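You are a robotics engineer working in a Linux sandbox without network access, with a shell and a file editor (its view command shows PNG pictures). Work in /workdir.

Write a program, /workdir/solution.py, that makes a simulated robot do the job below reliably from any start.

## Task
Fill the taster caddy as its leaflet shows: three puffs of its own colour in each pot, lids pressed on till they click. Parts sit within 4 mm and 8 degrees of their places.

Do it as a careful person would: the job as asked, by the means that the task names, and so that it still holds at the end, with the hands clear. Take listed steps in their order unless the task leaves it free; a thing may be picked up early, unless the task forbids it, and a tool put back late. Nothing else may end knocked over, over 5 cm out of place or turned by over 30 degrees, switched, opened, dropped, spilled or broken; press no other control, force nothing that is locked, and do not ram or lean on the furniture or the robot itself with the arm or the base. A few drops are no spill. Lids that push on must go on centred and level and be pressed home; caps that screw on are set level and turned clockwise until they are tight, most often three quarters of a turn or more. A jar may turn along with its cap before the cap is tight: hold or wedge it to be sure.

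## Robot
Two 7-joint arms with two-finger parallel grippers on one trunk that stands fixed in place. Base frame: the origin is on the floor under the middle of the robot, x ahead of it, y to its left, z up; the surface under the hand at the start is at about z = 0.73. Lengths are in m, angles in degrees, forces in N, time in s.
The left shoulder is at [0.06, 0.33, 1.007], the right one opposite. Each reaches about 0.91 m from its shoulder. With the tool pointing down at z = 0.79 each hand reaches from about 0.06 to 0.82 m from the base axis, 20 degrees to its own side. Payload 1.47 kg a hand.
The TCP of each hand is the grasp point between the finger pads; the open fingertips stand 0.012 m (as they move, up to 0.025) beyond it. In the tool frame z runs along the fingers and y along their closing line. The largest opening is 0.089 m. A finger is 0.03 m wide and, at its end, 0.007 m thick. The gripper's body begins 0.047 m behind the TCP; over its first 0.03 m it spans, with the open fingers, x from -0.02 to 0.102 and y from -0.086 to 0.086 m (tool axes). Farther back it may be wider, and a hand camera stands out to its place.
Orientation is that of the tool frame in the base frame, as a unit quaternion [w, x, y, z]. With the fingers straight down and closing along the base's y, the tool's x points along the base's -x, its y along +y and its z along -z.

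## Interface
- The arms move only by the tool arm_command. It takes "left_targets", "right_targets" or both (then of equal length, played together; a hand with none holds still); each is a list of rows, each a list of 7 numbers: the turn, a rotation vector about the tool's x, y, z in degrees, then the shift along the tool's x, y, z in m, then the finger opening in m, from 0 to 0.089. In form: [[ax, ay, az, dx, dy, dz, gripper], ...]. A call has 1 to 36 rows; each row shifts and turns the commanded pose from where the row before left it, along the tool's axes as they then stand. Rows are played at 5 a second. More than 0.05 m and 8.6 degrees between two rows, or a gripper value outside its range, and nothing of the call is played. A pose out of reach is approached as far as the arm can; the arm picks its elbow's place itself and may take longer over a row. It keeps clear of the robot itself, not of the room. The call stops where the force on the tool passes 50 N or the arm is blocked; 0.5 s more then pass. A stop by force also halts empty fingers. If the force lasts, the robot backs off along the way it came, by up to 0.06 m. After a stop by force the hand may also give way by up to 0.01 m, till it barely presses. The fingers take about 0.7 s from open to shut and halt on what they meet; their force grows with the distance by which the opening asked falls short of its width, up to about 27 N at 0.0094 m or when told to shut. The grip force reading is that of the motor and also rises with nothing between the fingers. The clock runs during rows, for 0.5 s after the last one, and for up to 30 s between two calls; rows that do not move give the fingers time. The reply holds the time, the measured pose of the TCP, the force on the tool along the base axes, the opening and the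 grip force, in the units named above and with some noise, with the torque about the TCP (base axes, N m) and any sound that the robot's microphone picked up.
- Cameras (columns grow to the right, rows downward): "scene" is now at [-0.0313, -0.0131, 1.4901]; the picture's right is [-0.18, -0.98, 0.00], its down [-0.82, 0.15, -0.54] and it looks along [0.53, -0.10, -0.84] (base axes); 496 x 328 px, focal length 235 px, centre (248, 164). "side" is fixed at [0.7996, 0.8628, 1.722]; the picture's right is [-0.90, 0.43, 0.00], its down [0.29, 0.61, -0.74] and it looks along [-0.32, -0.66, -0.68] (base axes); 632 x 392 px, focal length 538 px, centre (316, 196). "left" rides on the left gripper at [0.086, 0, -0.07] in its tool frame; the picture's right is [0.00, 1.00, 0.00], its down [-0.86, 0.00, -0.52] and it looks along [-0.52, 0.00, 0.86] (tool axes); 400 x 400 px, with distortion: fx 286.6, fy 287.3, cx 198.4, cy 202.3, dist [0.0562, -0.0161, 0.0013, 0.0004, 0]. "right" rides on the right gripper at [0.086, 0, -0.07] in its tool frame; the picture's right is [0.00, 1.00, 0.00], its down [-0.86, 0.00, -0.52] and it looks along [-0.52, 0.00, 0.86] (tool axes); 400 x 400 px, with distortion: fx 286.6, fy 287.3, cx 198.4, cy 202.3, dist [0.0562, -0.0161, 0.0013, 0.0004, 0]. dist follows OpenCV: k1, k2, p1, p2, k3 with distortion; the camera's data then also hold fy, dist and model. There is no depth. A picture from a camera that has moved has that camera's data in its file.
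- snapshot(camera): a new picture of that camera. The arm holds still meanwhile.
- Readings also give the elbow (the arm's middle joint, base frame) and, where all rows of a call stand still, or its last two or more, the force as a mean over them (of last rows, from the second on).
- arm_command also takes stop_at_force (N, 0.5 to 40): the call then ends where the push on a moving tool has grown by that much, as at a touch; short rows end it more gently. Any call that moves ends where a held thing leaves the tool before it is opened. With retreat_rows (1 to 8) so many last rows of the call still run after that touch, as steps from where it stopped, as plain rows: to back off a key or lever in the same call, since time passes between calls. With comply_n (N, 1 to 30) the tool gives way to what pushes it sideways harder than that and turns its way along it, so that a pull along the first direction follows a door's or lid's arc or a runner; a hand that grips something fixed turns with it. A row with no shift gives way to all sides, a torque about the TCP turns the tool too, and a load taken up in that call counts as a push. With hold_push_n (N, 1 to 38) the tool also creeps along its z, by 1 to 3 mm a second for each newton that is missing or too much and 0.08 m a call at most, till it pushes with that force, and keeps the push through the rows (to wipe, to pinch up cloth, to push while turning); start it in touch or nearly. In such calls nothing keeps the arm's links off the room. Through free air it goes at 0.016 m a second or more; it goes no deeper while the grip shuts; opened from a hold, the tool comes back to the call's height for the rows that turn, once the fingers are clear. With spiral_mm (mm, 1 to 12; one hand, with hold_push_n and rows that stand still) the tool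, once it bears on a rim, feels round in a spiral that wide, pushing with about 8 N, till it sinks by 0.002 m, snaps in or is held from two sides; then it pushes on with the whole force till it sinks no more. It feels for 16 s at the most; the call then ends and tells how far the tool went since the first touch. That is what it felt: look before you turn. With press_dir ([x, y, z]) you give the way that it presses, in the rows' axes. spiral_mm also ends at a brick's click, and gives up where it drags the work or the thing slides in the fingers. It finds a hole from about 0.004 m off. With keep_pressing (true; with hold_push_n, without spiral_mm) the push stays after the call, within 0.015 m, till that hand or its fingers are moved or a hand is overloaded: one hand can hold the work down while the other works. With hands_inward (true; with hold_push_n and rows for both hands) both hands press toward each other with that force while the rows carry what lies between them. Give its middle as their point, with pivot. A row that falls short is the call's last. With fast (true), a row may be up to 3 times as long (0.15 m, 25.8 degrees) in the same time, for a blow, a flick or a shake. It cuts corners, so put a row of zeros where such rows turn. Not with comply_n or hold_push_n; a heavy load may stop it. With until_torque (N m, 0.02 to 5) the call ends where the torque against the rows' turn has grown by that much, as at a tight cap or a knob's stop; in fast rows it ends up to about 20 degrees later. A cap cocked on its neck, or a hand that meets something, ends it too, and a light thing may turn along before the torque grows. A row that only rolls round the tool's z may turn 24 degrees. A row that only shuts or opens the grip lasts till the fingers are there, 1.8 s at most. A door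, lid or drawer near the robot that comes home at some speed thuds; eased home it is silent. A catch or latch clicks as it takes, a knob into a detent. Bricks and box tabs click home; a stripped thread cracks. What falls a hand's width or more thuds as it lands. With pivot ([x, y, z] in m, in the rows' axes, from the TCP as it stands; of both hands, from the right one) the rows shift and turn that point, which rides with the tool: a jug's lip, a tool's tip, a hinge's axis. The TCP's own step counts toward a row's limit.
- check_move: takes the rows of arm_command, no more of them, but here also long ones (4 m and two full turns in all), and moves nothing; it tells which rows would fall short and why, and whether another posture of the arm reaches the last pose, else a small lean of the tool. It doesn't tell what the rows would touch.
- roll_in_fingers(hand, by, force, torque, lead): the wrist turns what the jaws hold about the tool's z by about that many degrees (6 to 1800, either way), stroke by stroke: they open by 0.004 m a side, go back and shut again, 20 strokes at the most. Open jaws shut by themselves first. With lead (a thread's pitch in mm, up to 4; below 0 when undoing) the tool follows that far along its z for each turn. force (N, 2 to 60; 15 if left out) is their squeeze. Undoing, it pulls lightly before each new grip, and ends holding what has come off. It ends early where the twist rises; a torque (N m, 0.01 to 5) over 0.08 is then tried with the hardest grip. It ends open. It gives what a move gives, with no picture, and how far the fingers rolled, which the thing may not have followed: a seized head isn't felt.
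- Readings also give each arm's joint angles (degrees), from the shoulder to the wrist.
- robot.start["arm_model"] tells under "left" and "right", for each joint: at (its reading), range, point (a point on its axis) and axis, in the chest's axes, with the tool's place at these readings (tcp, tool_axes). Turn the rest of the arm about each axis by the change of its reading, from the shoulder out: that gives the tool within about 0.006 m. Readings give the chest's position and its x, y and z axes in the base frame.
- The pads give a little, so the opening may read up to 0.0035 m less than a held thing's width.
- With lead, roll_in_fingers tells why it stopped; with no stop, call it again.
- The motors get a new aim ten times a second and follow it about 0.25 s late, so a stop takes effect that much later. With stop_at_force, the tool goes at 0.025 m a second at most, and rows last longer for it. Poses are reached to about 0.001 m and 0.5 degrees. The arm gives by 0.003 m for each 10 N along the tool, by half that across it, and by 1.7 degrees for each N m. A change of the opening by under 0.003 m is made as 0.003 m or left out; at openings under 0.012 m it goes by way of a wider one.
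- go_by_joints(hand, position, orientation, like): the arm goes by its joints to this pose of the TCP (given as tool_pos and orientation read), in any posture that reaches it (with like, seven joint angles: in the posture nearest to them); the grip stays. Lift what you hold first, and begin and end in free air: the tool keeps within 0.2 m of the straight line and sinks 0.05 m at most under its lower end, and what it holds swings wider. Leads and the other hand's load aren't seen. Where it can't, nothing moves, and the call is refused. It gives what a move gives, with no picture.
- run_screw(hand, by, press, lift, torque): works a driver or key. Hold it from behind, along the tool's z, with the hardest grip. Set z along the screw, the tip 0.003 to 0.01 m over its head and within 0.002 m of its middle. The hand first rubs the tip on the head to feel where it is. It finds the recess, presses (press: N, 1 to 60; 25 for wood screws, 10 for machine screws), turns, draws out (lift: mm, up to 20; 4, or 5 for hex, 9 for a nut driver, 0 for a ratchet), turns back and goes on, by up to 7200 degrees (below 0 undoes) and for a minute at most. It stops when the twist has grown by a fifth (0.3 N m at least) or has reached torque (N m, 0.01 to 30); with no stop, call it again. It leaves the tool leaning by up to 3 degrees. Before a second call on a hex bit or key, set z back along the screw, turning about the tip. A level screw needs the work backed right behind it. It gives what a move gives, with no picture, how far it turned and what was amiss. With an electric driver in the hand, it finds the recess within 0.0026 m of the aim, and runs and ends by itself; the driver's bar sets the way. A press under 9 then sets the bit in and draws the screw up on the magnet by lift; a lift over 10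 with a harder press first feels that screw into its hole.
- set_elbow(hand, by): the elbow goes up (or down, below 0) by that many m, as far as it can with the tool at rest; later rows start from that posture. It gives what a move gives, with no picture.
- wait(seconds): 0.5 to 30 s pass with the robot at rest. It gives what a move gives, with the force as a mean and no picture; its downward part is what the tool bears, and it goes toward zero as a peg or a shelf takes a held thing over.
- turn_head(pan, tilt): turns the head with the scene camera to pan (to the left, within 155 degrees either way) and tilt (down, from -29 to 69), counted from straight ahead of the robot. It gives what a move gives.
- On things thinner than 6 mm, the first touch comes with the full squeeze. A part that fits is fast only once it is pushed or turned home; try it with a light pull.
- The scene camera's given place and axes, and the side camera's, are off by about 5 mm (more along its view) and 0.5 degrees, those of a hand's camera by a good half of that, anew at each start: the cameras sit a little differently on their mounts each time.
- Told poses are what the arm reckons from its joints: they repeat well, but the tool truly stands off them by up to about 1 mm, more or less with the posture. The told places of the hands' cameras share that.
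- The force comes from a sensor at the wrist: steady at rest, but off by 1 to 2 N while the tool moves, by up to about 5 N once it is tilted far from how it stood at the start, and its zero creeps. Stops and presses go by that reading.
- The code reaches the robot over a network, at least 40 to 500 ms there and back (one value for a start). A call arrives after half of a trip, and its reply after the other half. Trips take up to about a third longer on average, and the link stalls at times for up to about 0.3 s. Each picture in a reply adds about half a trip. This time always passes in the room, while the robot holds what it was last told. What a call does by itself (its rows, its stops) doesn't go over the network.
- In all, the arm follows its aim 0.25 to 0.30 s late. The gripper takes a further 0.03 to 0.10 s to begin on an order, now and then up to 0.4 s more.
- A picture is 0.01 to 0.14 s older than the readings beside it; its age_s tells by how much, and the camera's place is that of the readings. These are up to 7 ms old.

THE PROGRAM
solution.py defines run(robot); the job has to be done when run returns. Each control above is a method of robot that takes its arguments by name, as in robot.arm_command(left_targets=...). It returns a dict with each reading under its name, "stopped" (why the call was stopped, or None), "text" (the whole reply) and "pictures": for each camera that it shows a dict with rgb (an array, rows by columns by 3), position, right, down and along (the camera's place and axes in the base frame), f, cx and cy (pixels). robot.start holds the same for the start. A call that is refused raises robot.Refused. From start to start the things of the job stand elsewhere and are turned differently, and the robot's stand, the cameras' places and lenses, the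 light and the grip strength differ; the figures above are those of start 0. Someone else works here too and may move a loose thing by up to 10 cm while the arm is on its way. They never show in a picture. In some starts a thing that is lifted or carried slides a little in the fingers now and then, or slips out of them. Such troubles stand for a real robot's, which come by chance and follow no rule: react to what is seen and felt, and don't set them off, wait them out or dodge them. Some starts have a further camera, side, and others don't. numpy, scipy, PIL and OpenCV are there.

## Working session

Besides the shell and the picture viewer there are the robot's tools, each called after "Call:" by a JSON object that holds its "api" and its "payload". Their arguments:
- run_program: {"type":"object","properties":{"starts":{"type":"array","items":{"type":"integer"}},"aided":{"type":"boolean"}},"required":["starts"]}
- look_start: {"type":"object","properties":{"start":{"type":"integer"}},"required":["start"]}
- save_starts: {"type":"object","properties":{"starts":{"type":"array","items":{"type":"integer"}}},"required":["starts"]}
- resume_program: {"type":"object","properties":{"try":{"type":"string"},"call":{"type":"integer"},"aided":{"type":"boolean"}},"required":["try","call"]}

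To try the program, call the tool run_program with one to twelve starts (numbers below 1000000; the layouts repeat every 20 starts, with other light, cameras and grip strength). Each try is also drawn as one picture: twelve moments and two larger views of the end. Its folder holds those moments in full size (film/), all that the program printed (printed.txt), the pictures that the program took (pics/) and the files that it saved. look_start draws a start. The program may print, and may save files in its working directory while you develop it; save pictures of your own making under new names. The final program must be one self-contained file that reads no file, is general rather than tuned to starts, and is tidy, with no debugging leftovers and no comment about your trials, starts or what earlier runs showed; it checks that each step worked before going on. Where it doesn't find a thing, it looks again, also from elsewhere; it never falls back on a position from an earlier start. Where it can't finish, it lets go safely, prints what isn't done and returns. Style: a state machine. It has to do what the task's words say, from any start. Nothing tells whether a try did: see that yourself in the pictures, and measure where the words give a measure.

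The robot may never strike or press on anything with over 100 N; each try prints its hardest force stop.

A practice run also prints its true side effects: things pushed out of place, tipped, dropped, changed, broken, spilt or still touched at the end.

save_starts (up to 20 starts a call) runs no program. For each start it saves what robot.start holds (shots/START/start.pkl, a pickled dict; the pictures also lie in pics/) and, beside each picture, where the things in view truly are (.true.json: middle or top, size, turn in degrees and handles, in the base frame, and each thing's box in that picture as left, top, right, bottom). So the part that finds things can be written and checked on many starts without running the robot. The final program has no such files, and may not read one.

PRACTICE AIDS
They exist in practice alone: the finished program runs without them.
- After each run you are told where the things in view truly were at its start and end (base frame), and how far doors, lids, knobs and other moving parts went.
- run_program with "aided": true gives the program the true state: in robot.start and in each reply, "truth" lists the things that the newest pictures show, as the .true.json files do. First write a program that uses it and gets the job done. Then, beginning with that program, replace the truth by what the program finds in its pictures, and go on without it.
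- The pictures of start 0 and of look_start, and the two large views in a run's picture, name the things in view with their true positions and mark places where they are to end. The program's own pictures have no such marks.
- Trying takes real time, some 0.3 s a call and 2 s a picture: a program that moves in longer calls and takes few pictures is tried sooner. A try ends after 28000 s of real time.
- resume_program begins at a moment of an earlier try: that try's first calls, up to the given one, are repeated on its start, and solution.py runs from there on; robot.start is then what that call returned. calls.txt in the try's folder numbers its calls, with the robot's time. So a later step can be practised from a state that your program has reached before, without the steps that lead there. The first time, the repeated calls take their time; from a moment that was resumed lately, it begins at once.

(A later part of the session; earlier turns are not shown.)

View /workdir/pics/scenes0.png

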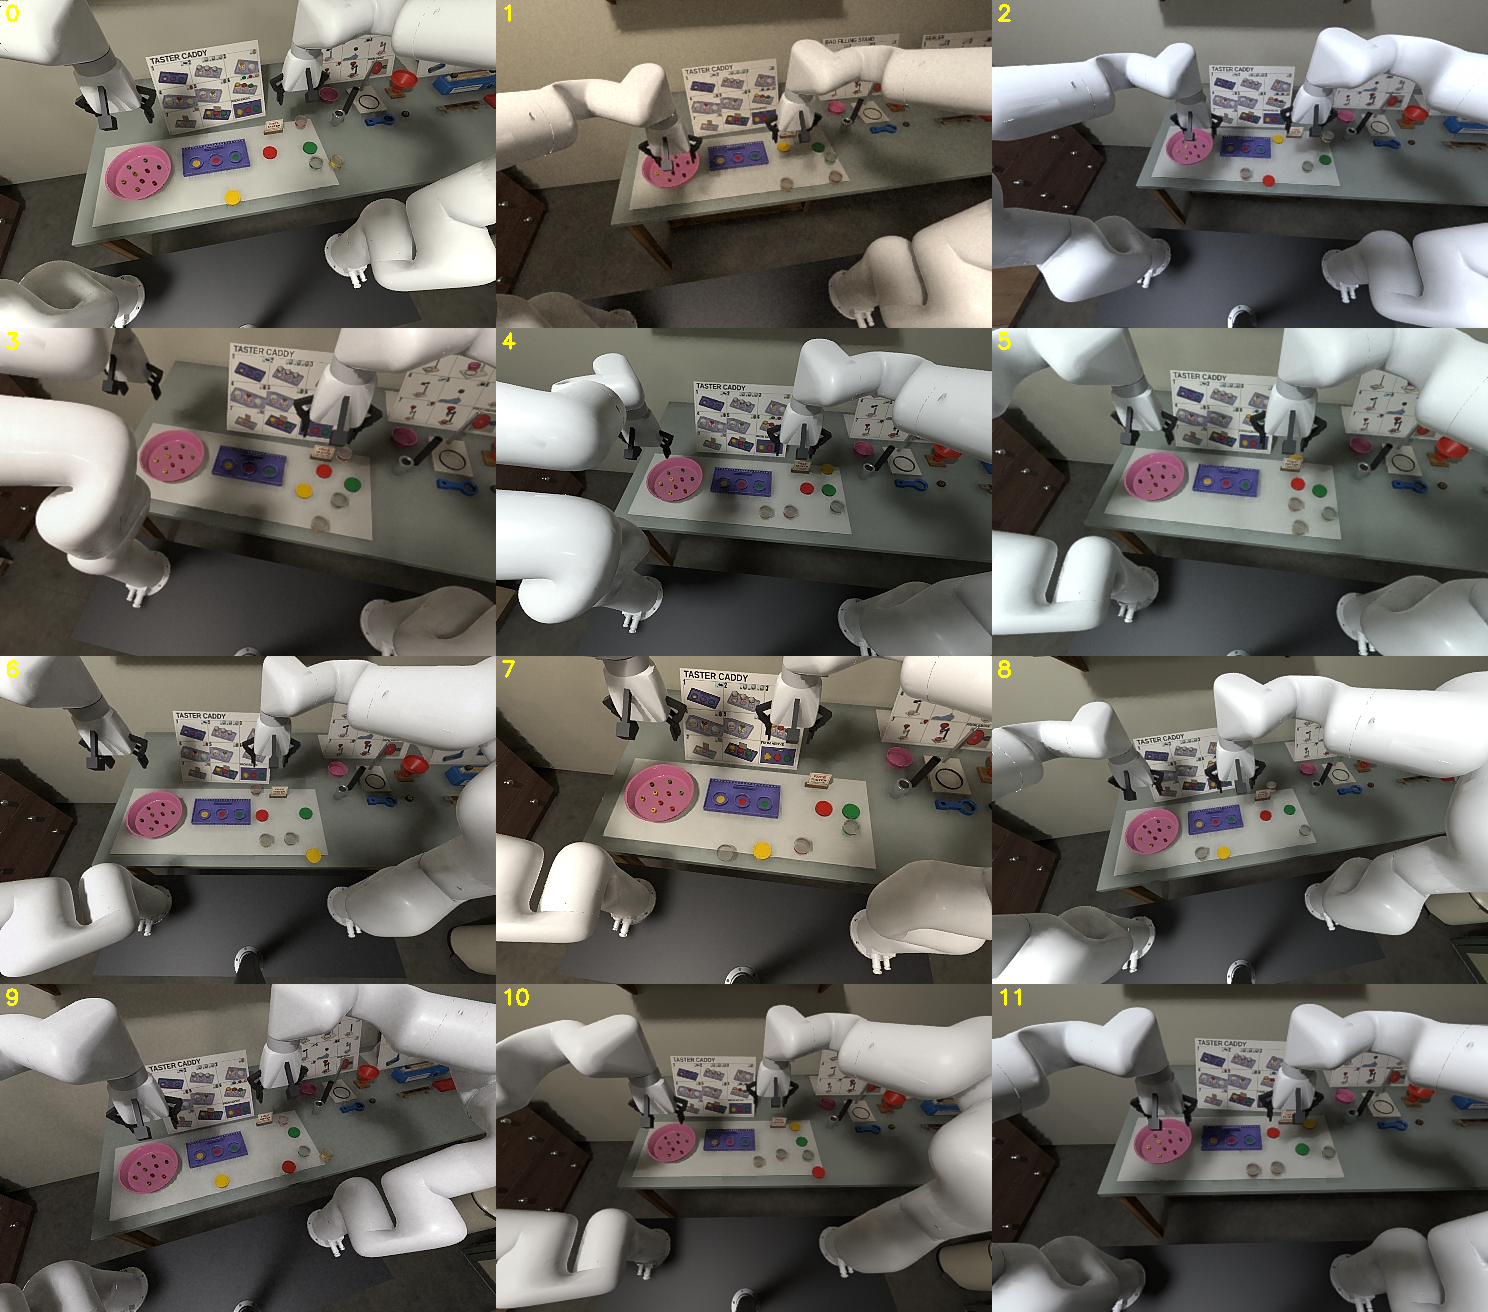

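View /workdir/pics/scenes1.png

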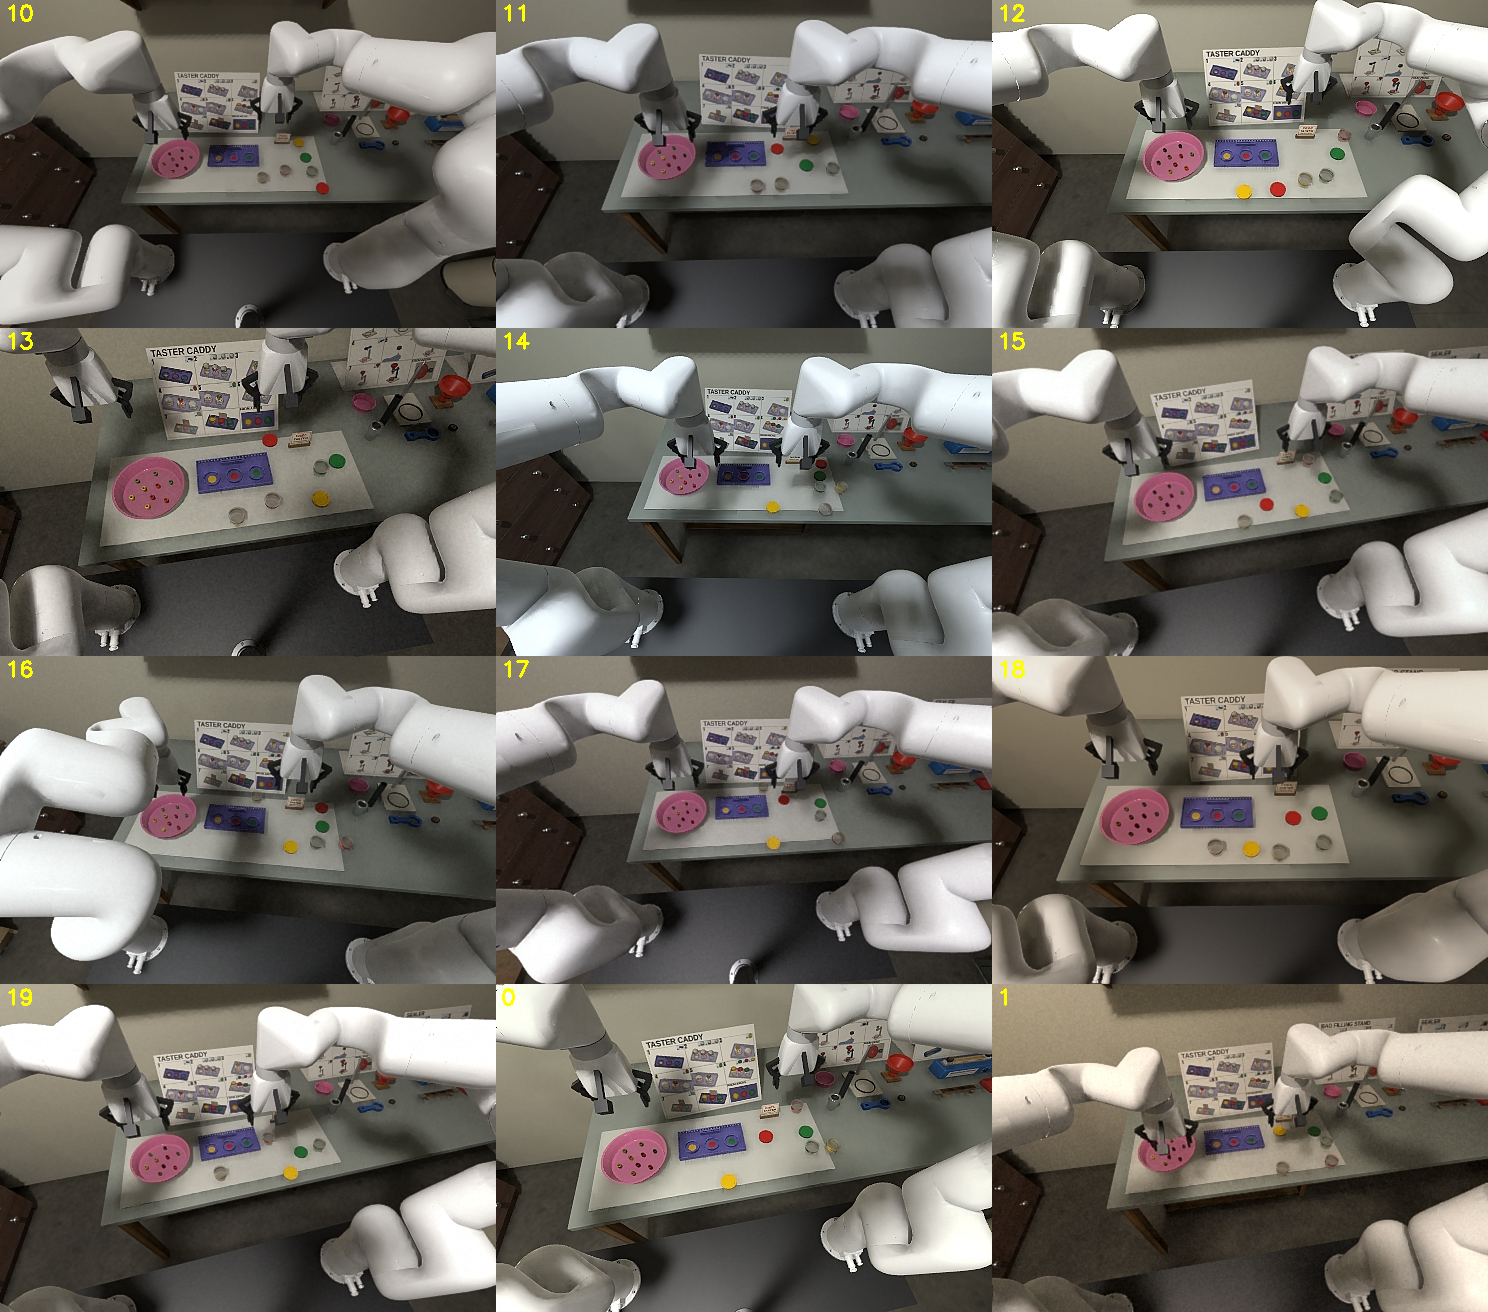

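```bash
cd /workdir; python3 -c "
import json
for i in range(20):
    T={}
    for c in ['scene','left','right','side']:
        t=json.load(open(f'shots/{i}/pics/000_{c}.true.json'))['things']
        for a in t: T[(a['name'],tuple(a['centre']))]=a
    print(i, len(T))
    for a in T.values():
        if 'puff' not in a['name'] or a['tilt']>0: print('   ',a['name'],a['centre'],a['yaw'],a['tilt'], a['size'] if i<2 else '')
" | awk '{printf "%s", $0; if (NR%4==0) print ""}' | sed 's/    / | /g; s/ pot lid/-L/g; s/ pot/-P/g; s/taster //g'
```

```text
0 16 | cheese-P [0.376, -0.424, 0.753] 148.0 15 [0.051, 0.051, 0.036] | chilli-P [0.591, -0.352, 0.756] 142.0 0 [0.051, 0.051, 0.036] | seaweed-P [0.383, -0.345, 0.756] -90.0 0 [0.051, 0.051, 0.036]
 | sign [0.574, -0.23, 0.773] -90.0 2 [0.07, 0.003, 0.07] | yellow-L [0.31, -0.02, 0.743] -166.0 0 [0.057, 0.057, 0.01] | red-L [0.473, -0.192, 0.743] 165.0 0 [0.057, 0.057, 0.01] | green-L [0.466, -0.354, 0.743] -45.0 0 [0.057, 0.057, 0.01]
1 16 | cheese-P [0.451, -0.245, 0.756] -147.0 0 [0.051, 0.051, 0.036] | chilli-P [0.454, -0.445, 0.756] -28.0 0 [0.051, 0.051, 0.036] | seaweed-P [0.553, -0.465, 0.756] 142.0 0 [0.051, 0.051, 0.036]
 | sign [0.724, -0.33, 0.773] -90.0 2 [0.07, 0.003, 0.07] | yellow-L [0.66, -0.291, 0.743] 50.0 0 [0.057, 0.057, 0.01] | red-L [0.781, -0.418, 0.742] -7.0 13 [0.057, 0.057, 0.01] | green-L [0.633, -0.445, 0.743] -90.0 0 [0.057, 0.057, 0.01]
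2 16 | cheese-P [0.667, -0.4, 0.756] 133.0 0 |  chilli-P [0.42, 0.014, 0.756] 56.0 0 |  seaweed-P [0.475, -0.27, 0.756] 60.0 0 
 | sign [0.674, -0.23, 0.773] -90.0 2 |  yellow-L [0.651, -0.147, 0.743] -1.0 0 |  red-L [0.399, -0.092, 0.743] -115.0 0 |  green-L [0.53, -0.367, 0.743] 132.0 0 
3 16 | cheese-P [0.303, -0.138, 0.756] 70.0 0 |  chilli-P [0.596, -0.208, 0.756] 99.0 0 |  seaweed-P [0.401, -0.195, 0.756] 93.0 0 
 | sign [0.574, -0.13, 0.773] -90.0 2 |  yellow-L [0.424, -0.083, 0.743] -11.0 0 |  red-L [0.52, -0.145, 0.743] -174.0 0 |  green-L [0.483, -0.245, 0.743] -90.0 0 
4 16 | cheese-P [0.392, -0.036, 0.756] 36.0 0 |  chilli-P [0.403, -0.129, 0.756] -60.0 0 |  seaweed-P [0.444, -0.31, 0.756] -72.0 0 
 | sign [0.624, -0.18, 0.773] -90.0 2 |  yellow-L [0.649, -0.303, 0.743] 146.0 0 |  red-L [0.533, -0.205, 0.743] -90.0 0 |  green-L [0.533, -0.295, 0.743] -90.0 0 
5 16 | cheese-P [0.311, -0.159, 0.756] 158.0 0 |  chilli-P [0.402, -0.146, 0.756] -112.0 0 |  seaweed-P [0.377, -0.266, 0.756] -109.0 0 
 | sign [0.574, -0.13, 0.773] -90.0 2 |  yellow-L [0.632, -0.157, 0.741] -77.0 13 |  red-L [0.506, -0.162, 0.743] 111.0 0 |  green-L [0.483, -0.245, 0.743] -90.0 0 
6 16 | cheese-P [0.296, -0.063, 0.756] 46.0 0 |  chilli-P [0.549, -0.028, 0.756] 142.0 0 |  seaweed-P [0.303, -0.162, 0.756] 14.0 0 
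 | sign [0.524, -0.13, 0.773] -90.0 2 |  yellow-L [0.241, -0.248, 0.743] 54.0 16 |  red-L [0.421, -0.054, 0.743] -179.0 0 |  green-L [0.433, -0.245, 0.743] -90.0 0 
7 16 | cheese-P [0.23, 0.096, 0.753] 84.0 15 |  chilli-P [0.279, -0.132, 0.756] 39.0 0 |  seaweed-P [0.362, -0.283, 0.756] 178.0 0 
 | sign [0.524, -0.18, 0.773] -90.0 2 |  yellow-L [0.256, -0.014, 0.743] -62.0 0 |  red-L [0.433, -0.205, 0.743] -90.0 0 |  green-L [0.433, -0.295, 0.743] -90.0 0 
8 16 | cheese-P [0.32, 0.093, 0.756] -2.0 0 |  chilli-P [0.636, -0.292, 0.753] 165.0 15 |  seaweed-P [0.349, -0.369, 0.756] -145.0 0 
 | sign [0.574, -0.23, 0.773] -90.0 2 |  yellow-L [0.313, 0.002, 0.743] 59.0 0 |  red-L [0.47, -0.221, 0.743] 165.0 0 |  green-L [0.483, -0.345, 0.743] -90.0 0 
9 16 | cheese-P [0.324, -0.472, 0.753] -108.0 16 |  chilli-P [0.554, -0.366, 0.756] 2.0 0 |  seaweed-P [0.364, -0.386, 0.756] -142.0 0 
 | sign [0.574, -0.28, 0.773] -90.0 2 |  yellow-L [0.334, -0.021, 0.743] 176.0 0 |  red-L [0.32, -0.301, 0.743] 93.0 0 |  green-L [0.483, -0.395, 0.743] -90.0 0 
10 16 | cheese-P [0.402, -0.065, 0.756] -56.0 0 |  chilli-P [0.44, -0.172, 0.756] 143.0 0 |  seaweed-P [0.433, -0.295, 0.756] -90.0 0 
 | sign [0.624, -0.18, 0.773] -90.0 2 |  yellow-L [0.622, -0.269, 0.743] -85.0 0 |  red-L [0.354, -0.332, 0.743] 86.0 0 |  green-L [0.524, -0.288, 0.743] -36.0 0 
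11 16 | cheese-P [0.426, -0.152, 0.756] 7.0 0 |  chilli-P [0.419, -0.06, 0.756] -38.0 0 |  seaweed-P [0.495, -0.366, 0.756] 61.0 0 
 | sign [0.674, -0.23, 0.773] -90.0 2 |  yellow-L [0.663, -0.324, 0.743] 21.0 0 |  red-L [0.615, -0.16, 0.743] -125.0 0 |  green-L [0.524, -0.27, 0.743] 84.0 0 
12 16 | cheese-P [0.405, -0.24, 0.756] -143.0 0 |  chilli-P [0.619, -0.44, 0.756] -166.0 0 |  seaweed-P [0.422, -0.321, 0.756] 0.0 0 
 | sign [0.624, -0.28, 0.773] -90.0 2 |  yellow-L [0.366, -0.019, 0.743] 159.0 0 |  red-L [0.375, -0.141, 0.743] -122.0 0 |  green-L [0.533, -0.395, 0.743] -90.0 0 
13 16 | cheese-P [0.271, -0.019, 0.756] -25.0 0 |  chilli-P [0.306, -0.137, 0.756] 36.0 0 |  seaweed-P [0.405, -0.324, 0.756] 81.0 0 
 | sign [0.524, -0.28, 0.773] -90.0 2 |  yellow-L [0.297, -0.296, 0.743] 88.0 0 |  red-L [0.561, -0.179, 0.743] -72.0 0 |  green-L [0.433, -0.395, 0.743] -90.0 0 
14 16 | cheese-P [0.554, -0.421, 0.754] 130.0 16 |  chilli-P [0.437, -0.32, 0.755] 176.0 22 |  seaweed-P [0.55, -0.323, 0.756] 85.0 0 
 | sign [0.724, -0.23, 0.773] -90.0 2 |  yellow-L [0.454, -0.107, 0.743] -102.0 0 |  red-L [0.713, -0.368, 0.743] -166.0 0 |  green-L [0.633, -0.345, 0.743] -90.0 0 
15 16 | cheese-P [0.35, -0.09, 0.756] 177.0 0 |  chilli-P [0.605, -0.425, 0.756] 94.0 0 |  seaweed-P [0.401, -0.467, 0.756] -64.0 0 
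 | sign [0.624, -0.33, 0.773] -90.0 2 |  yellow-L [0.368, -0.32, 0.743] 144.0 0 |  red-L [0.42, -0.193, 0.743] -178.0 0 |  green-L [0.508, -0.469, 0.743] 97.0 0 
16 16 | cheese-P [0.659, 0.04, 0.756] -71.0 0 |  chilli-P [0.452, -0.323, 0.753] 77.0 15 |  seaweed-P [0.443, -0.21, 0.756] 103.0 0 
 | sign [0.624, -0.13, 0.773] -90.0 2 |  yellow-L [0.423, -0.112, 0.743] -2.0 0 |  red-L [0.635, -0.251, 0.743] -27.0 0 |  green-L [0.533, -0.245, 0.743] -90.0 0 
17 16 | cheese-P [0.648, -0.147, 0.756] -112.0 0 |  chilli-P [0.335, -0.432, 0.754] -84.0 20 |  seaweed-P [0.455, -0.389, 0.756] -34.0 0 
 | sign [0.624, -0.28, 0.773] -90.0 2 |  yellow-L [0.338, -0.155, 0.742] -30.0 14 |  red-L [0.571, -0.243, 0.743] -105.0 0 |  green-L [0.539, -0.419, 0.743] -74.0 0 
18 16 | cheese-P [0.323, -0.133, 0.756] -101.0 0 |  chilli-P [0.343, 0.07, 0.756] 28.0 0 |  seaweed-P [0.356, -0.28, 0.756] -45.0 0 
 | sign [0.574, -0.18, 0.773] -90.0 2 |  yellow-L [0.344, -0.045, 0.743] 5.0 0 |  red-L [0.464, -0.198, 0.743] -54.0 0 |  green-L [0.483, -0.295, 0.743] -90.0 0 
19 16 | cheese-P [0.443, -0.021, 0.756] -56.0 0 |  chilli-P [0.568, -0.25, 0.756] 172.0 0 |  seaweed-P [0.483, -0.445, 0.756] -90.0 0 
 | sign [0.674, -0.33, 0.773] -90.0 2 |  yellow-L [0.39, -0.287, 0.743] 94.0 15 |  red-L [0.729, -0.36, 0.742] -38.0 14 |  green-L [0.475, -0.364, 0.743] -43.0 0 
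```

Call:
{"api": "look_start", "payload": {"start": 13}}

```text
clock: 0.0
left_tool_pos: [0.467, 0.2565, 1.0359]
left_orientation: [0.001, 0.001, 1.0, 0.0]
left_wrist_force: [0.0, 0.0, 0.0]
left_torque: [0.0, 0.0, 0.0]
left_gripper_width: 0.0887
left_finger_force: 0.2
left_joint angles: [73.3, -23.6, -53.3, 118.3, -19.3, 77.0, -153.1]
left_elbow: [0.0751, 0.4269, 1.2879]
right_tool_pos: [0.4368, -0.1526, 1.0375]
right_orientation: [0.0, 0.0, 1.0, 0.0]
right_wrist_force: [0.0, 0.0, 0.0]
right_torque: [0.0, 0.0, 0.0]
right_gripper_width: 0.0887
right_finger_force: 0.1
right_joint angles: [83.2, -20.1, -50.0, 117.6, -15.7, 76.2, -141.1]
right_elbow: [0.0919, -0.403, 1.2942]
chest position: [-0.0, -0.0001, 1.0069]
chest axes: [[1.0, -0.0002, 0.0], [0.0002, 1.0, 0.0], [0.0, 0.0, 1.0]]
head pan, tilt: [-8.7, 62.0]
pictures: runs/002_start13/pics/000_scene.png, runs/002_start13/pics/000_right.png, runs/002_start13/pics/000_left.png, runs/002_start13/pics/000_side.png
```

View /workdir/runs/002_start13/pics/000_side.png

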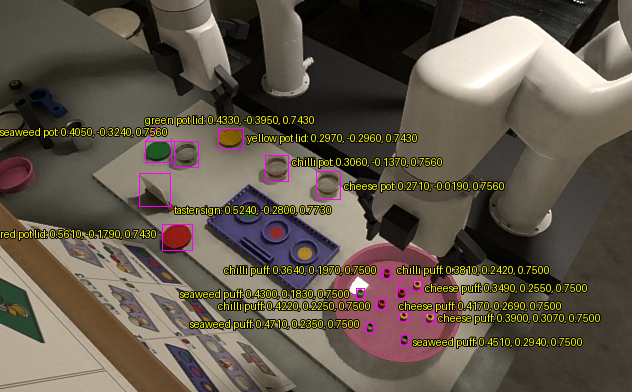

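```bash
cd /workdir; mkdir -p dev; cat > dev/base.py <<'EOF'
import numpy as np, cv2, pickle
from scipy.spatial.transform import Rotation as Rot

def quat_rot(q):
    return Rot.from_quat([q[1], q[2], q[3], q[0]])

def down(yaw=0.0, lean=0.0):
    """Tool pointing down, turned by yaw about the vertical; lean tips the fingers toward the camera's side."""
    return Rot.from_euler('z', yaw, degrees=True) * Rot.from_euler('y', 180 + lean, degrees=True)

class Arm:
    def __init__(s, robot, side):
        s.robot, s.side = robot, side
        s.take(robot.start)
        s.p, s.R, s.grip = s.mp.copy(), s.mR, 0.089
    def take(s, r):
        s.last = r
        s.mp = np.array(r[s.side + '_tool_pos']); s.mR = quat_rot(r[s.side + '_orientation'])
        s.f = np.array(r[s.side + '_wrist_force']); s.w = r[s.side + '_gripper_width']
    def rows(s, p, R, grip, step=0.04, turn=8.0):
        p = np.array(p, float)
        rv = (s.R.inv() * R).as_rotvec()
        n = int(max(1, np.ceil(np.linalg.norm(p - s.p) / step), np.ceil(np.degrees(np.linalg.norm(rv)) / turn)))
        out = []
        for i in range(n):
            Ri = s.R * Rot.from_rotvec(rv * i / n)
            out.append([*np.degrees(rv / n), *Ri.inv().apply((p - s.p) / n), grip])
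        s.p, s.R, s.grip = p, R, grip
        return [[float(x) for x in r] for r in out]
    def go(s, p, R=None, grip=None, step=0.04, still=0, **kw):
        rows = s.rows(p, s.R if R is None else R, s.grip if grip is None else grip, step)
        rows += [[0, 0, 0, 0, 0, 0, s.grip]] * still
        for i in range(0, len(rows), 36):
            r = s.robot.arm_command(**{s.side + '_targets': rows[i:i + 36]}, **kw)
            s.take(r)
            if r['stopped']:
                s.p, s.R = s.mp.copy(), s.mR
                break
        return r
EOF
cat dev/base.py > solution.py; cat >> solution.py <<'EOF'

def run(robot):
    L, R = Arm(robot, 'left'), Arm(robot, 'right')
    n = [0]
    def snap(c, name):
        r = robot.snapshot(camera=c)
        pickle.dump(r, open(f'{name}.pkl', 'wb'))
        print(name, r[c + '_tool_pos'] if c != 'scene' else '')
    r = L.go([0.40, 0.33, 1.0], down(0)); print(r['text'], list(r['pictures']))
    # leaflet
    r = R.go([0.52, 0.03, 0.98], down(0, -15)); print(r['text'])
    snap('right', 'leaf0')
    for k, (y, z, x) in enumerate([(0.12, 0.93, 0.60), (0.03, 0.93, 0.60), (-0.07, 0.93, 0.60), (-0.07, 0.86, 0.565), (0.03, 0.86, 0.565), (0.12, 0.86, 0.565)]):
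        r = R.go([x, y, z], down(0, -12)); print(r['stopped'])
        snap('right', f'leaf{k+1}')
    R.go([0.47, 0.04, 0.90], down(0, 0))
    R.go([0.47, 0.04, 0.85], down(0, 0)); snap('right', 'caddy0')
    R.go([0.47, 0.04, 0.85], down(0, 25)); snap('right', 'caddy1')
    R.go([0.47, -0.02, 0.79], down(0, 0)); snap('right', 'caddy2')
    R.go([0.47, -0.02, 0.88], down(0, 0))
    R.go([0.54, -0.23, 0.88], down(0, 0)); snap('right', 'sign0')
    R.go([0.50, -0.23, 0.80], down(0, -15)); snap('right', 'sign1')
    R.go([0.45, -0.2, 0.80], down(0, 0)); snap('right', 'lid0')
    R.go([0.37, -0.38, 0.82], down(0, 0)); snap('right', 'pot0')
    R.go([0.32, -0.38, 0.80], down(0, -20)); snap('right', 'pot1')
    R.go([0.32, -0.38, 0.90], down(0, 0))
    R.go([0.574, -0.33, 0.90], down(70, 0)); snap('right', 'sign2')
    R.go([0.574, -0.31, 0.83], down(90, -10)); snap('right', 'sign3')
    L.go([0.45, 0.30, 0.88], down(0, 0)); snap('left', 'bowl0')
    L.go([0.45, 0.30, 0.80], down(0, 0)); snap('left', 'bowl1')
EOF
```

```text
(no output)
```

```bash
cd /workdir; python3 -c "
import pickle, cv2, numpy as np
s=pickle.load(open('shots/0/start.pkl','rb'))
P=s['pictures']
def ray(p,u,v): 
    d=p['along']+p['right']*(u-p['cx'])/p['f']+p['down']*(v-p['cy'])/p['f']; return p['position'],d/np.linalg.norm(d)
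def hit(p,u,v,z): o,d=ray(p,u,v); return o+d*(z-o[2])/d[2]
def tri(a,b):
    A=np.zeros((3,3));B=np.zeros(3)
    for o,d in (a,b): M=np.eye(3)-np.outer(d,d);A+=M;B+=M@o
    return np.linalg.solve(A,B)
print(hit(P['scene'],166,134,.73),hit(P['scene'],263,121,.73))
print(tri(ray(P['scene'],145,42),ray(P['side'],160,364)),tri(ray(P['scene'],257,39),ray(P['side'],119,217)))
print([hit(P['scene'],u,v,.75).round(3) for u,v in [(181,148),(246,140),(250,166),(184,177)]])
print([hit(P['scene'],u,v,.738).round(3) for u,v in [(108,147),(316,114),(339,184),(93,228)]])
"
```

```text
[0.66401981 0.20757221 0.73      ] [ 0.66145363 -0.20891617  0.73      ]
[0.86450376 0.26951548 0.95305313] [ 0.84789268 -0.16583548  0.91827157]
[array([0.562, 0.144, 0.75 ]), array([ 0.555, -0.114,  0.75 ]), array([ 0.43 , -0.107,  0.75 ]), array([0.428, 0.137, 0.75 ])]
[array([0.63 , 0.433, 0.738]), array([ 0.652, -0.446,  0.738]), array([ 0.303, -0.41 ,  0.738]), array([0.297, 0.436, 0.738])]
```

```bash
cd /workdir; python3 - <<'EOF'
s=open('solution.py').read()
s=s.replace("[(0.12, 0.93, 0.60), (0.03, 0.93, 0.60), (-0.07, 0.93, 0.60), (-0.07, 0.86, 0.565), (0.03, 0.86, 0.565), (0.12, 0.86, 0.565)]","[(0.13, 0.90, 0.75), (0.0, 0.90, 0.75), (-0.13, 0.90, 0.75), (-0.13, 0.845, 0.69), (0.0, 0.845, 0.69), (0.13, 0.845, 0.69), (0.13, 0.80, 0.64), (0.0, 0.80, 0.64), (-0.12, 0.80, 0.64)]")
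s=s.replace("    R.go([0.47, 0.04, 0.90], down(0, 0))","    R.go([0.62, -0.1, 0.90])\n    R.go([0.47, 0.04, 0.90], down(0, 0))")
s=s.replace("[0.52, 0.03, 0.98], down(0, -15)","[0.62, 0.0, 0.95], down(0, -15)")
s=s.replace("[0.40, 0.33, 1.0]","[0.36, 0.45, 1.0]").replace("    L.go([0.45, 0.30, 0.88]","    R.go([0.574, -0.33, 0.90])\n    L.go([0.45, 0.30, 0.88]")
open('solution.py','w').write(s)
EOF
```

```text
(no output)
```

Call:
{"api": "run_program", "payload": {"starts": [0], "aided": true}}

```text
start 0: the program crashed; ended at 5 s after 3 calls; force stops 0; side effects: none; picture: runs/003_start0/film.png
truly, at the start (base frame, m): cheese pot middle [0.376, -0.424, 0.753], turned 148.0 degrees; cheese puff middle [0.44, 0.357, 0.75], turned 48.0 degrees; cheese puff middle [0.399, 0.305, 0.75], turned -173.0 degrees; cheese puff middle [0.467, 0.319, 0.75], turned 59.0 degrees; chilli pot middle [0.591, -0.352, 0.756], turned 142.0 degrees; chilli puff middle [0.431, 0.292, 0.75], turned 155.0 degrees; chilli puff middle [0.414, 0.247, 0.75], turned 119.0 degrees; chilli puff middle [0.472, 0.275, 0.75], turned -62.0 degrees; seaweed pot middle [0.383, -0.345, 0.756], turned -90.0 degrees; seaweed puff middle [0.501, 0.344, 0.75], turned 173.0 degrees; seaweed puff middle [0.521, 0.285, 0.75], turned 153.0 degrees; seaweed puff middle [0.48, 0.233, 0.75], turned -161.0 degrees; taster sign middle [0.574, -0.23, 0.773], turned -90.0 degrees; yellow pot lid middle [0.31, -0.02, 0.743], turned -166.0 degrees; red pot lid middle [0.473, -0.192, 0.743], turned 165.0 degrees; green pot lid middle [0.466, -0.354, 0.743], turned -45.0 degrees
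truly, at the end (base frame, m): cheese pot middle [0.376, -0.424, 0.753], turned 148.0 degrees; cheese puff middle [0.44, 0.357, 0.75], turned 48.0 degrees; cheese puff middle [0.399, 0.305, 0.75], turned -173.0 degrees; cheese puff middle [0.467, 0.319, 0.75], turned 59.0 degrees; chilli pot middle [0.591, -0.352, 0.756], turned 142.0 degrees; chilli puff middle [0.431, 0.292, 0.75], turned 155.0 degrees; chilli puff middle [0.414, 0.247, 0.75], turned 119.0 degrees; chilli puff middle [0.472, 0.275, 0.75], turned -62.0 degrees; seaweed pot middle [0.383, -0.345, 0.756], turned -90.0 degrees; seaweed puff middle [0.501, 0.344, 0.75], turned 173.0 degrees; seaweed puff middle [0.521, 0.285, 0.75], turned 153.0 degrees; seaweed puff middle [0.48, 0.233, 0.75], turned -161.0 degrees; taster sign middle [0.574, -0.23, 0.773], turned -90.0 degrees; yellow pot lid middle [0.31, -0.02, 0.743], turned -166.0 degrees; red pot lid middle [0.473, -0.192, 0.743], turned 165.0 degrees; green pot lid middle [0.466, -0.354, 0.743], turned -45.0 degrees
clock: 2.2
left_tool_pos: [0.3596, 0.4497, 0.9994]
left_orientation: [0.0, 0.001, 1.0, -0.001]
left_wrist_force: [0.0, -0.2, 0.2]
left_torque: [0.03, -0.01, 0.0]
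left_gripper_width: 0.0887
left_finger_force: 0.0
left_joint angles: [40.9, -49.2, -46.7, 137.2, -33.6, 82.7, -169.1]
left_elbow: [-0.0649, 0.489, 1.2261]
right_tool_pos: [0.4852, -0.2555, 1.0003]
right_orientation: [0.0, 0.0, 1.0, 0.0]
right_wrist_force: [0.0, -0.3, -0.4]
right_torque: [0.04, -0.01, 0.0]
right_gripper_width: 0.0887
right_finger_force: 0.1
right_joint angles: [74.7, -17.4, -58.5, 120.1, -15.7, 69.9, -157.1]
right_elbow: [0.0869, -0.401, 1.2949]
left joints allow a turn about the tool's z of: [50.0, -360.0]
chest position: [0.0002, -0.0001, 1.0071]
chest axes: [[1.0, 0.0, 0.0], [0.0, 1.0, 0.0], [0.0, 0.0, 1.0]]
head pan, tilt: [-10.6, 57.0] []
clock: 4.6
left_tool_pos: [0.3596, 0.4496, 0.9996]
left_orientation: [0.0, 0.0, 1.0, 0.001]
left_wrist_force: [0.3, 0.0, -0.3]
left_torque: [-0.01, 0.04, 0.01]
left_gripper_width: 0.0887
left_finger_force: 0.1
left_joint angles: [40.8, -49.0, -46.5, 137.2, -33.6, 82.6, -169.1]
left_elbow: [-0.0651, 0.4881, 1.2262]
right_tool_pos: [0.6207, -0.0006, 0.9501]
right_orientation: [0.128, 0.002, 0.992, 0.001]
right_wrist_force: [-0.1, -0.5, -0.2]
right_torque: [0.06, -0.04, 0.01]
right_gripper_width: 0.0887
right_finger_force: 0.1
right_joint angles: [69.5, 36.1, -49.0, 86.8, 23.3, 56.1, -161.3]
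right_elbow: [0.1671, -0.1558, 1.2229]
right joints allow a turn about the tool's z of: [350.0, -20.0]
chest position: [0.0002, -0.0001, 1.0071]
chest axes: [[1.0, 0.0001, 0.0], [-0.0001, 1.0, 0.0], [0.0, 0.0, 1.0]]
head pan, tilt: [-10.6, 57.0]
Traceback (most recent call last):
  File "solution.py", line 51, in run
    snap('right', 'leaf0')
    ~~~~^^^^^^^^^^^^^^^^^^
  File "solution.py", line 47, in snap
    print(name, r[c + '_tool_pos'] if c != 'scene' else '')
                ~^^^^^^^^^^^^^^^^^
KeyError: 'right_tool_pos'
```

```bash
cd /workdir; python3 - <<'EOF'
s=open('solution.py').read()
s=s.replace("print(name, r[c + '_tool_pos'] if c != 'scene' else '')","print(name, list(r), r['text'] if name=='leaf0' else '')")
s=s.replace("[0.574, -0.33, 0.90], down(70, 0)","[0.574, -0.16, 0.90], down(-70, 0)").replace("[0.574, -0.31, 0.83], down(90, -10)","[0.574, -0.15, 0.83], down(-90, -10)").replace("R.go([0.574, -0.33, 0.90])","R.go([0.574, -0.15, 0.90])")
s=s.replace("; print(r['text'], list(r['pictures']))","").replace("; print(r['text'])","")
open('solution.py','w').write(s)
EOF
ls runs/003_start0 runs/003_start0/*/; cat runs/003_start0/calls.txt
```

```text
runs/003_start0:
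calls.txt
film
film.png
leaf0.pkl
pics
printed.txt
solution.py

runs/003_start0/film/:
00_0s.png
01_0s.png
02_0s.png
03_0s.png
04_0s.png
05_0s.png
06_5s.png
07_5s.png
08_5s.png
09_5s.png
10_5s.png
11_5s.png

runs/003_start0/pics/:
000_left.json
000_left.png
000_right.json
000_right.png
000_scene.json
000_scene.png
000_side.json
000_side.png
003_right.json
003_right.png
1 2.2 s arm_command
2 4.6 s arm_command
3 4.9 s snapshot
```

Call:
{"api": "run_program", "payload": {"starts": [0], "aided": true}}

```text
start 0: the program ran to its end; ended at 61 s after 50 calls; force stops 0; side effects: none; picture: runs/004_start0/film.png
truly, at the start (base frame, m): cheese pot middle [0.376, -0.424, 0.753], turned 148.0 degrees; cheese puff middle [0.44, 0.357, 0.75], turned 48.0 degrees; cheese puff middle [0.399, 0.305, 0.75], turned -173.0 degrees; cheese puff middle [0.467, 0.319, 0.75], turned 59.0 degrees; chilli pot middle [0.591, -0.352, 0.756], turned 142.0 degrees; chilli puff middle [0.431, 0.292, 0.75], turned 155.0 degrees; chilli puff middle [0.414, 0.247, 0.75], turned 119.0 degrees; chilli puff middle [0.472, 0.275, 0.75], turned -62.0 degrees; seaweed pot middle [0.383, -0.345, 0.756], turned -90.0 degrees; seaweed puff middle [0.501, 0.344, 0.75], turned 173.0 degrees; seaweed puff middle [0.521, 0.285, 0.75], turned 153.0 degrees; seaweed puff middle [0.48, 0.233, 0.75], turned -161.0 degrees; taster sign middle [0.574, -0.23, 0.773], turned -90.0 degrees; yellow pot lid middle [0.31, -0.02, 0.743], turned -166.0 degrees; red pot lid middle [0.473, -0.192, 0.743], turned 165.0 degrees; green pot lid middle [0.466, -0.354, 0.743], turned -45.0 degrees
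truly, at the end (base frame, m): cheese pot middle [0.376, -0.424, 0.753], turned 148.0 degrees; cheese puff middle [0.44, 0.357, 0.75], turned 48.0 degrees; cheese puff middle [0.399, 0.305, 0.75], turned -173.0 degrees; cheese puff middle [0.467, 0.319, 0.75], turned 59.0 degrees; chilli pot middle [0.591, -0.352, 0.756], turned 142.0 degrees; chilli puff middle [0.431, 0.292, 0.75], turned 155.0 degrees; chilli puff middle [0.414, 0.247, 0.75], turned 119.0 degrees; chilli puff middle [0.472, 0.275, 0.75], turned -62.0 degrees; seaweed pot middle [0.383, -0.345, 0.756], turned -90.0 degrees; seaweed puff middle [0.501, 0.344, 0.75], turned 173.0 degrees; seaweed puff middle [0.521, 0.285, 0.75], turned 153.0 degrees; seaweed puff middle [0.48, 0.233, 0.75], turned -161.0 degrees; taster sign middle [0.572, -0.234, 0.78], turned -89.0 degrees; yellow pot lid middle [0.31, -0.02, 0.743], turned -166.0 degrees; red pot lid middle [0.473, -0.192, 0.743], turned 165.0 degrees; green pot lid middle [0.466, -0.354, 0.743], turned -45.0 degrees
leaf0 ['stopped', 'text', 'taken', 'truth', 'pictures'] taken
None
leaf1 ['stopped', 'text', 'taken', 'truth', 'pictures'] 
None
leaf2 ['stopped', 'text', 'taken', 'truth', 'pictures'] 
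None
leaf3 ['stopped', 'text', 'taken', 'truth', 'pictures'] 
None
leaf4 ['stopped', 'text', 'taken', 'truth', 'pictures'] 
None
leaf5 ['stopped', 'text', 'taken', 'truth', 'pictures'] 
None
leaf6 ['stopped', 'text', 'taken', 'truth', 'pictures'] 
None
leaf7 ['stopped', 'text', 'taken', 'truth', 'pictures'] 
None
leaf8 ['stopped', 'text', 'taken', 'truth', 'pictures'] 
None
leaf9 ['stopped', 'text', 'taken', 'truth', 'pictures'] 
caddy0 ['stopped', 'text', 'taken', 'truth', 'pictures'] 
caddy1 ['stopped', 'text', 'taken', 'truth', 'pictures'] 
caddy2 ['stopped', 'text', 'taken', 'truth', 'pictures'] 
sign0 ['stopped', 'text', 'taken', 'truth', 'pictures'] 
sign1 ['stopped', 'text', 'taken', 'truth', 'pictures'] 
lid0 ['stopped', 'text', 'taken', 'truth', 'pictures'] 
pot0 ['stopped', 'text', 'taken', 'truth', 'pictures'] 
pot1 ['stopped', 'text', 'taken', 'truth', 'pictures'] 
sign2 ['stopped', 'text', 'taken', 'truth', 'pictures'] 
sign3 ['stopped', 'text', 'taken', 'truth', 'pictures'] 
bowl0 ['stopped', 'text', 'taken', 'truth', 'pictures'] 
bowl1 ['stopped', 'text', 'taken', 'truth', 'pictures']
```

```bash
cd /workdir; cat > dev/mont.py <<'EOF'
import sys, pickle, cv2, numpy as np, os
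# usage: mont.py out cols scale rot files...
out, cols, sc, rot = sys.argv[1], int(sys.argv[2]), float(sys.argv[3]), int(sys.argv[4])
ims=[]
for f in sys.argv[5:]:
    if f.endswith('.pkl'):
        im=list(pickle.load(open(f,'rb'))['pictures'].values())[0]['rgb'][:,:,::-1].copy()
    else: im=cv2.imread(f)
    if rot: im=im[::-1,::-1].copy()
    im=cv2.resize(im,None,fx=sc,fy=sc,interpolation=cv2.INTER_CUBIC if sc>1 else cv2.INTER_AREA)
    cv2.putText(im,os.path.basename(f)[:-4],(4,14),0,0.5,(0,255,255),1)
    ims.append(im)
h=max(i.shape[0] for i in ims); w=max(i.shape[1] for i in ims)
ims=[cv2.copyMakeBorder(i,0,h-i.shape[0],0,w-i.shape[1],0) for i in ims]
while len(ims)%cols: ims.append(np.zeros_like(ims[0]))
cv2.imwrite(out,np.vstack([np.hstack(ims[i:i+cols]) for i in range(0,len(ims),cols)]))
EOF
cd runs/004_start0; python3 ../../dev/mont.py ../../pics/m.png 3 1.3 1 leaf1.pkl leaf2.pkl leaf3.pkl leaf6.pkl leaf5.pkl leaf4.pkl leaf7.pkl leaf8.pkl leaf9.pkl;  python3 ../../dev/mont.py ../../pics/m2.png 1 2.5 1 leaf0.pkl
```

```text
(no output)
```

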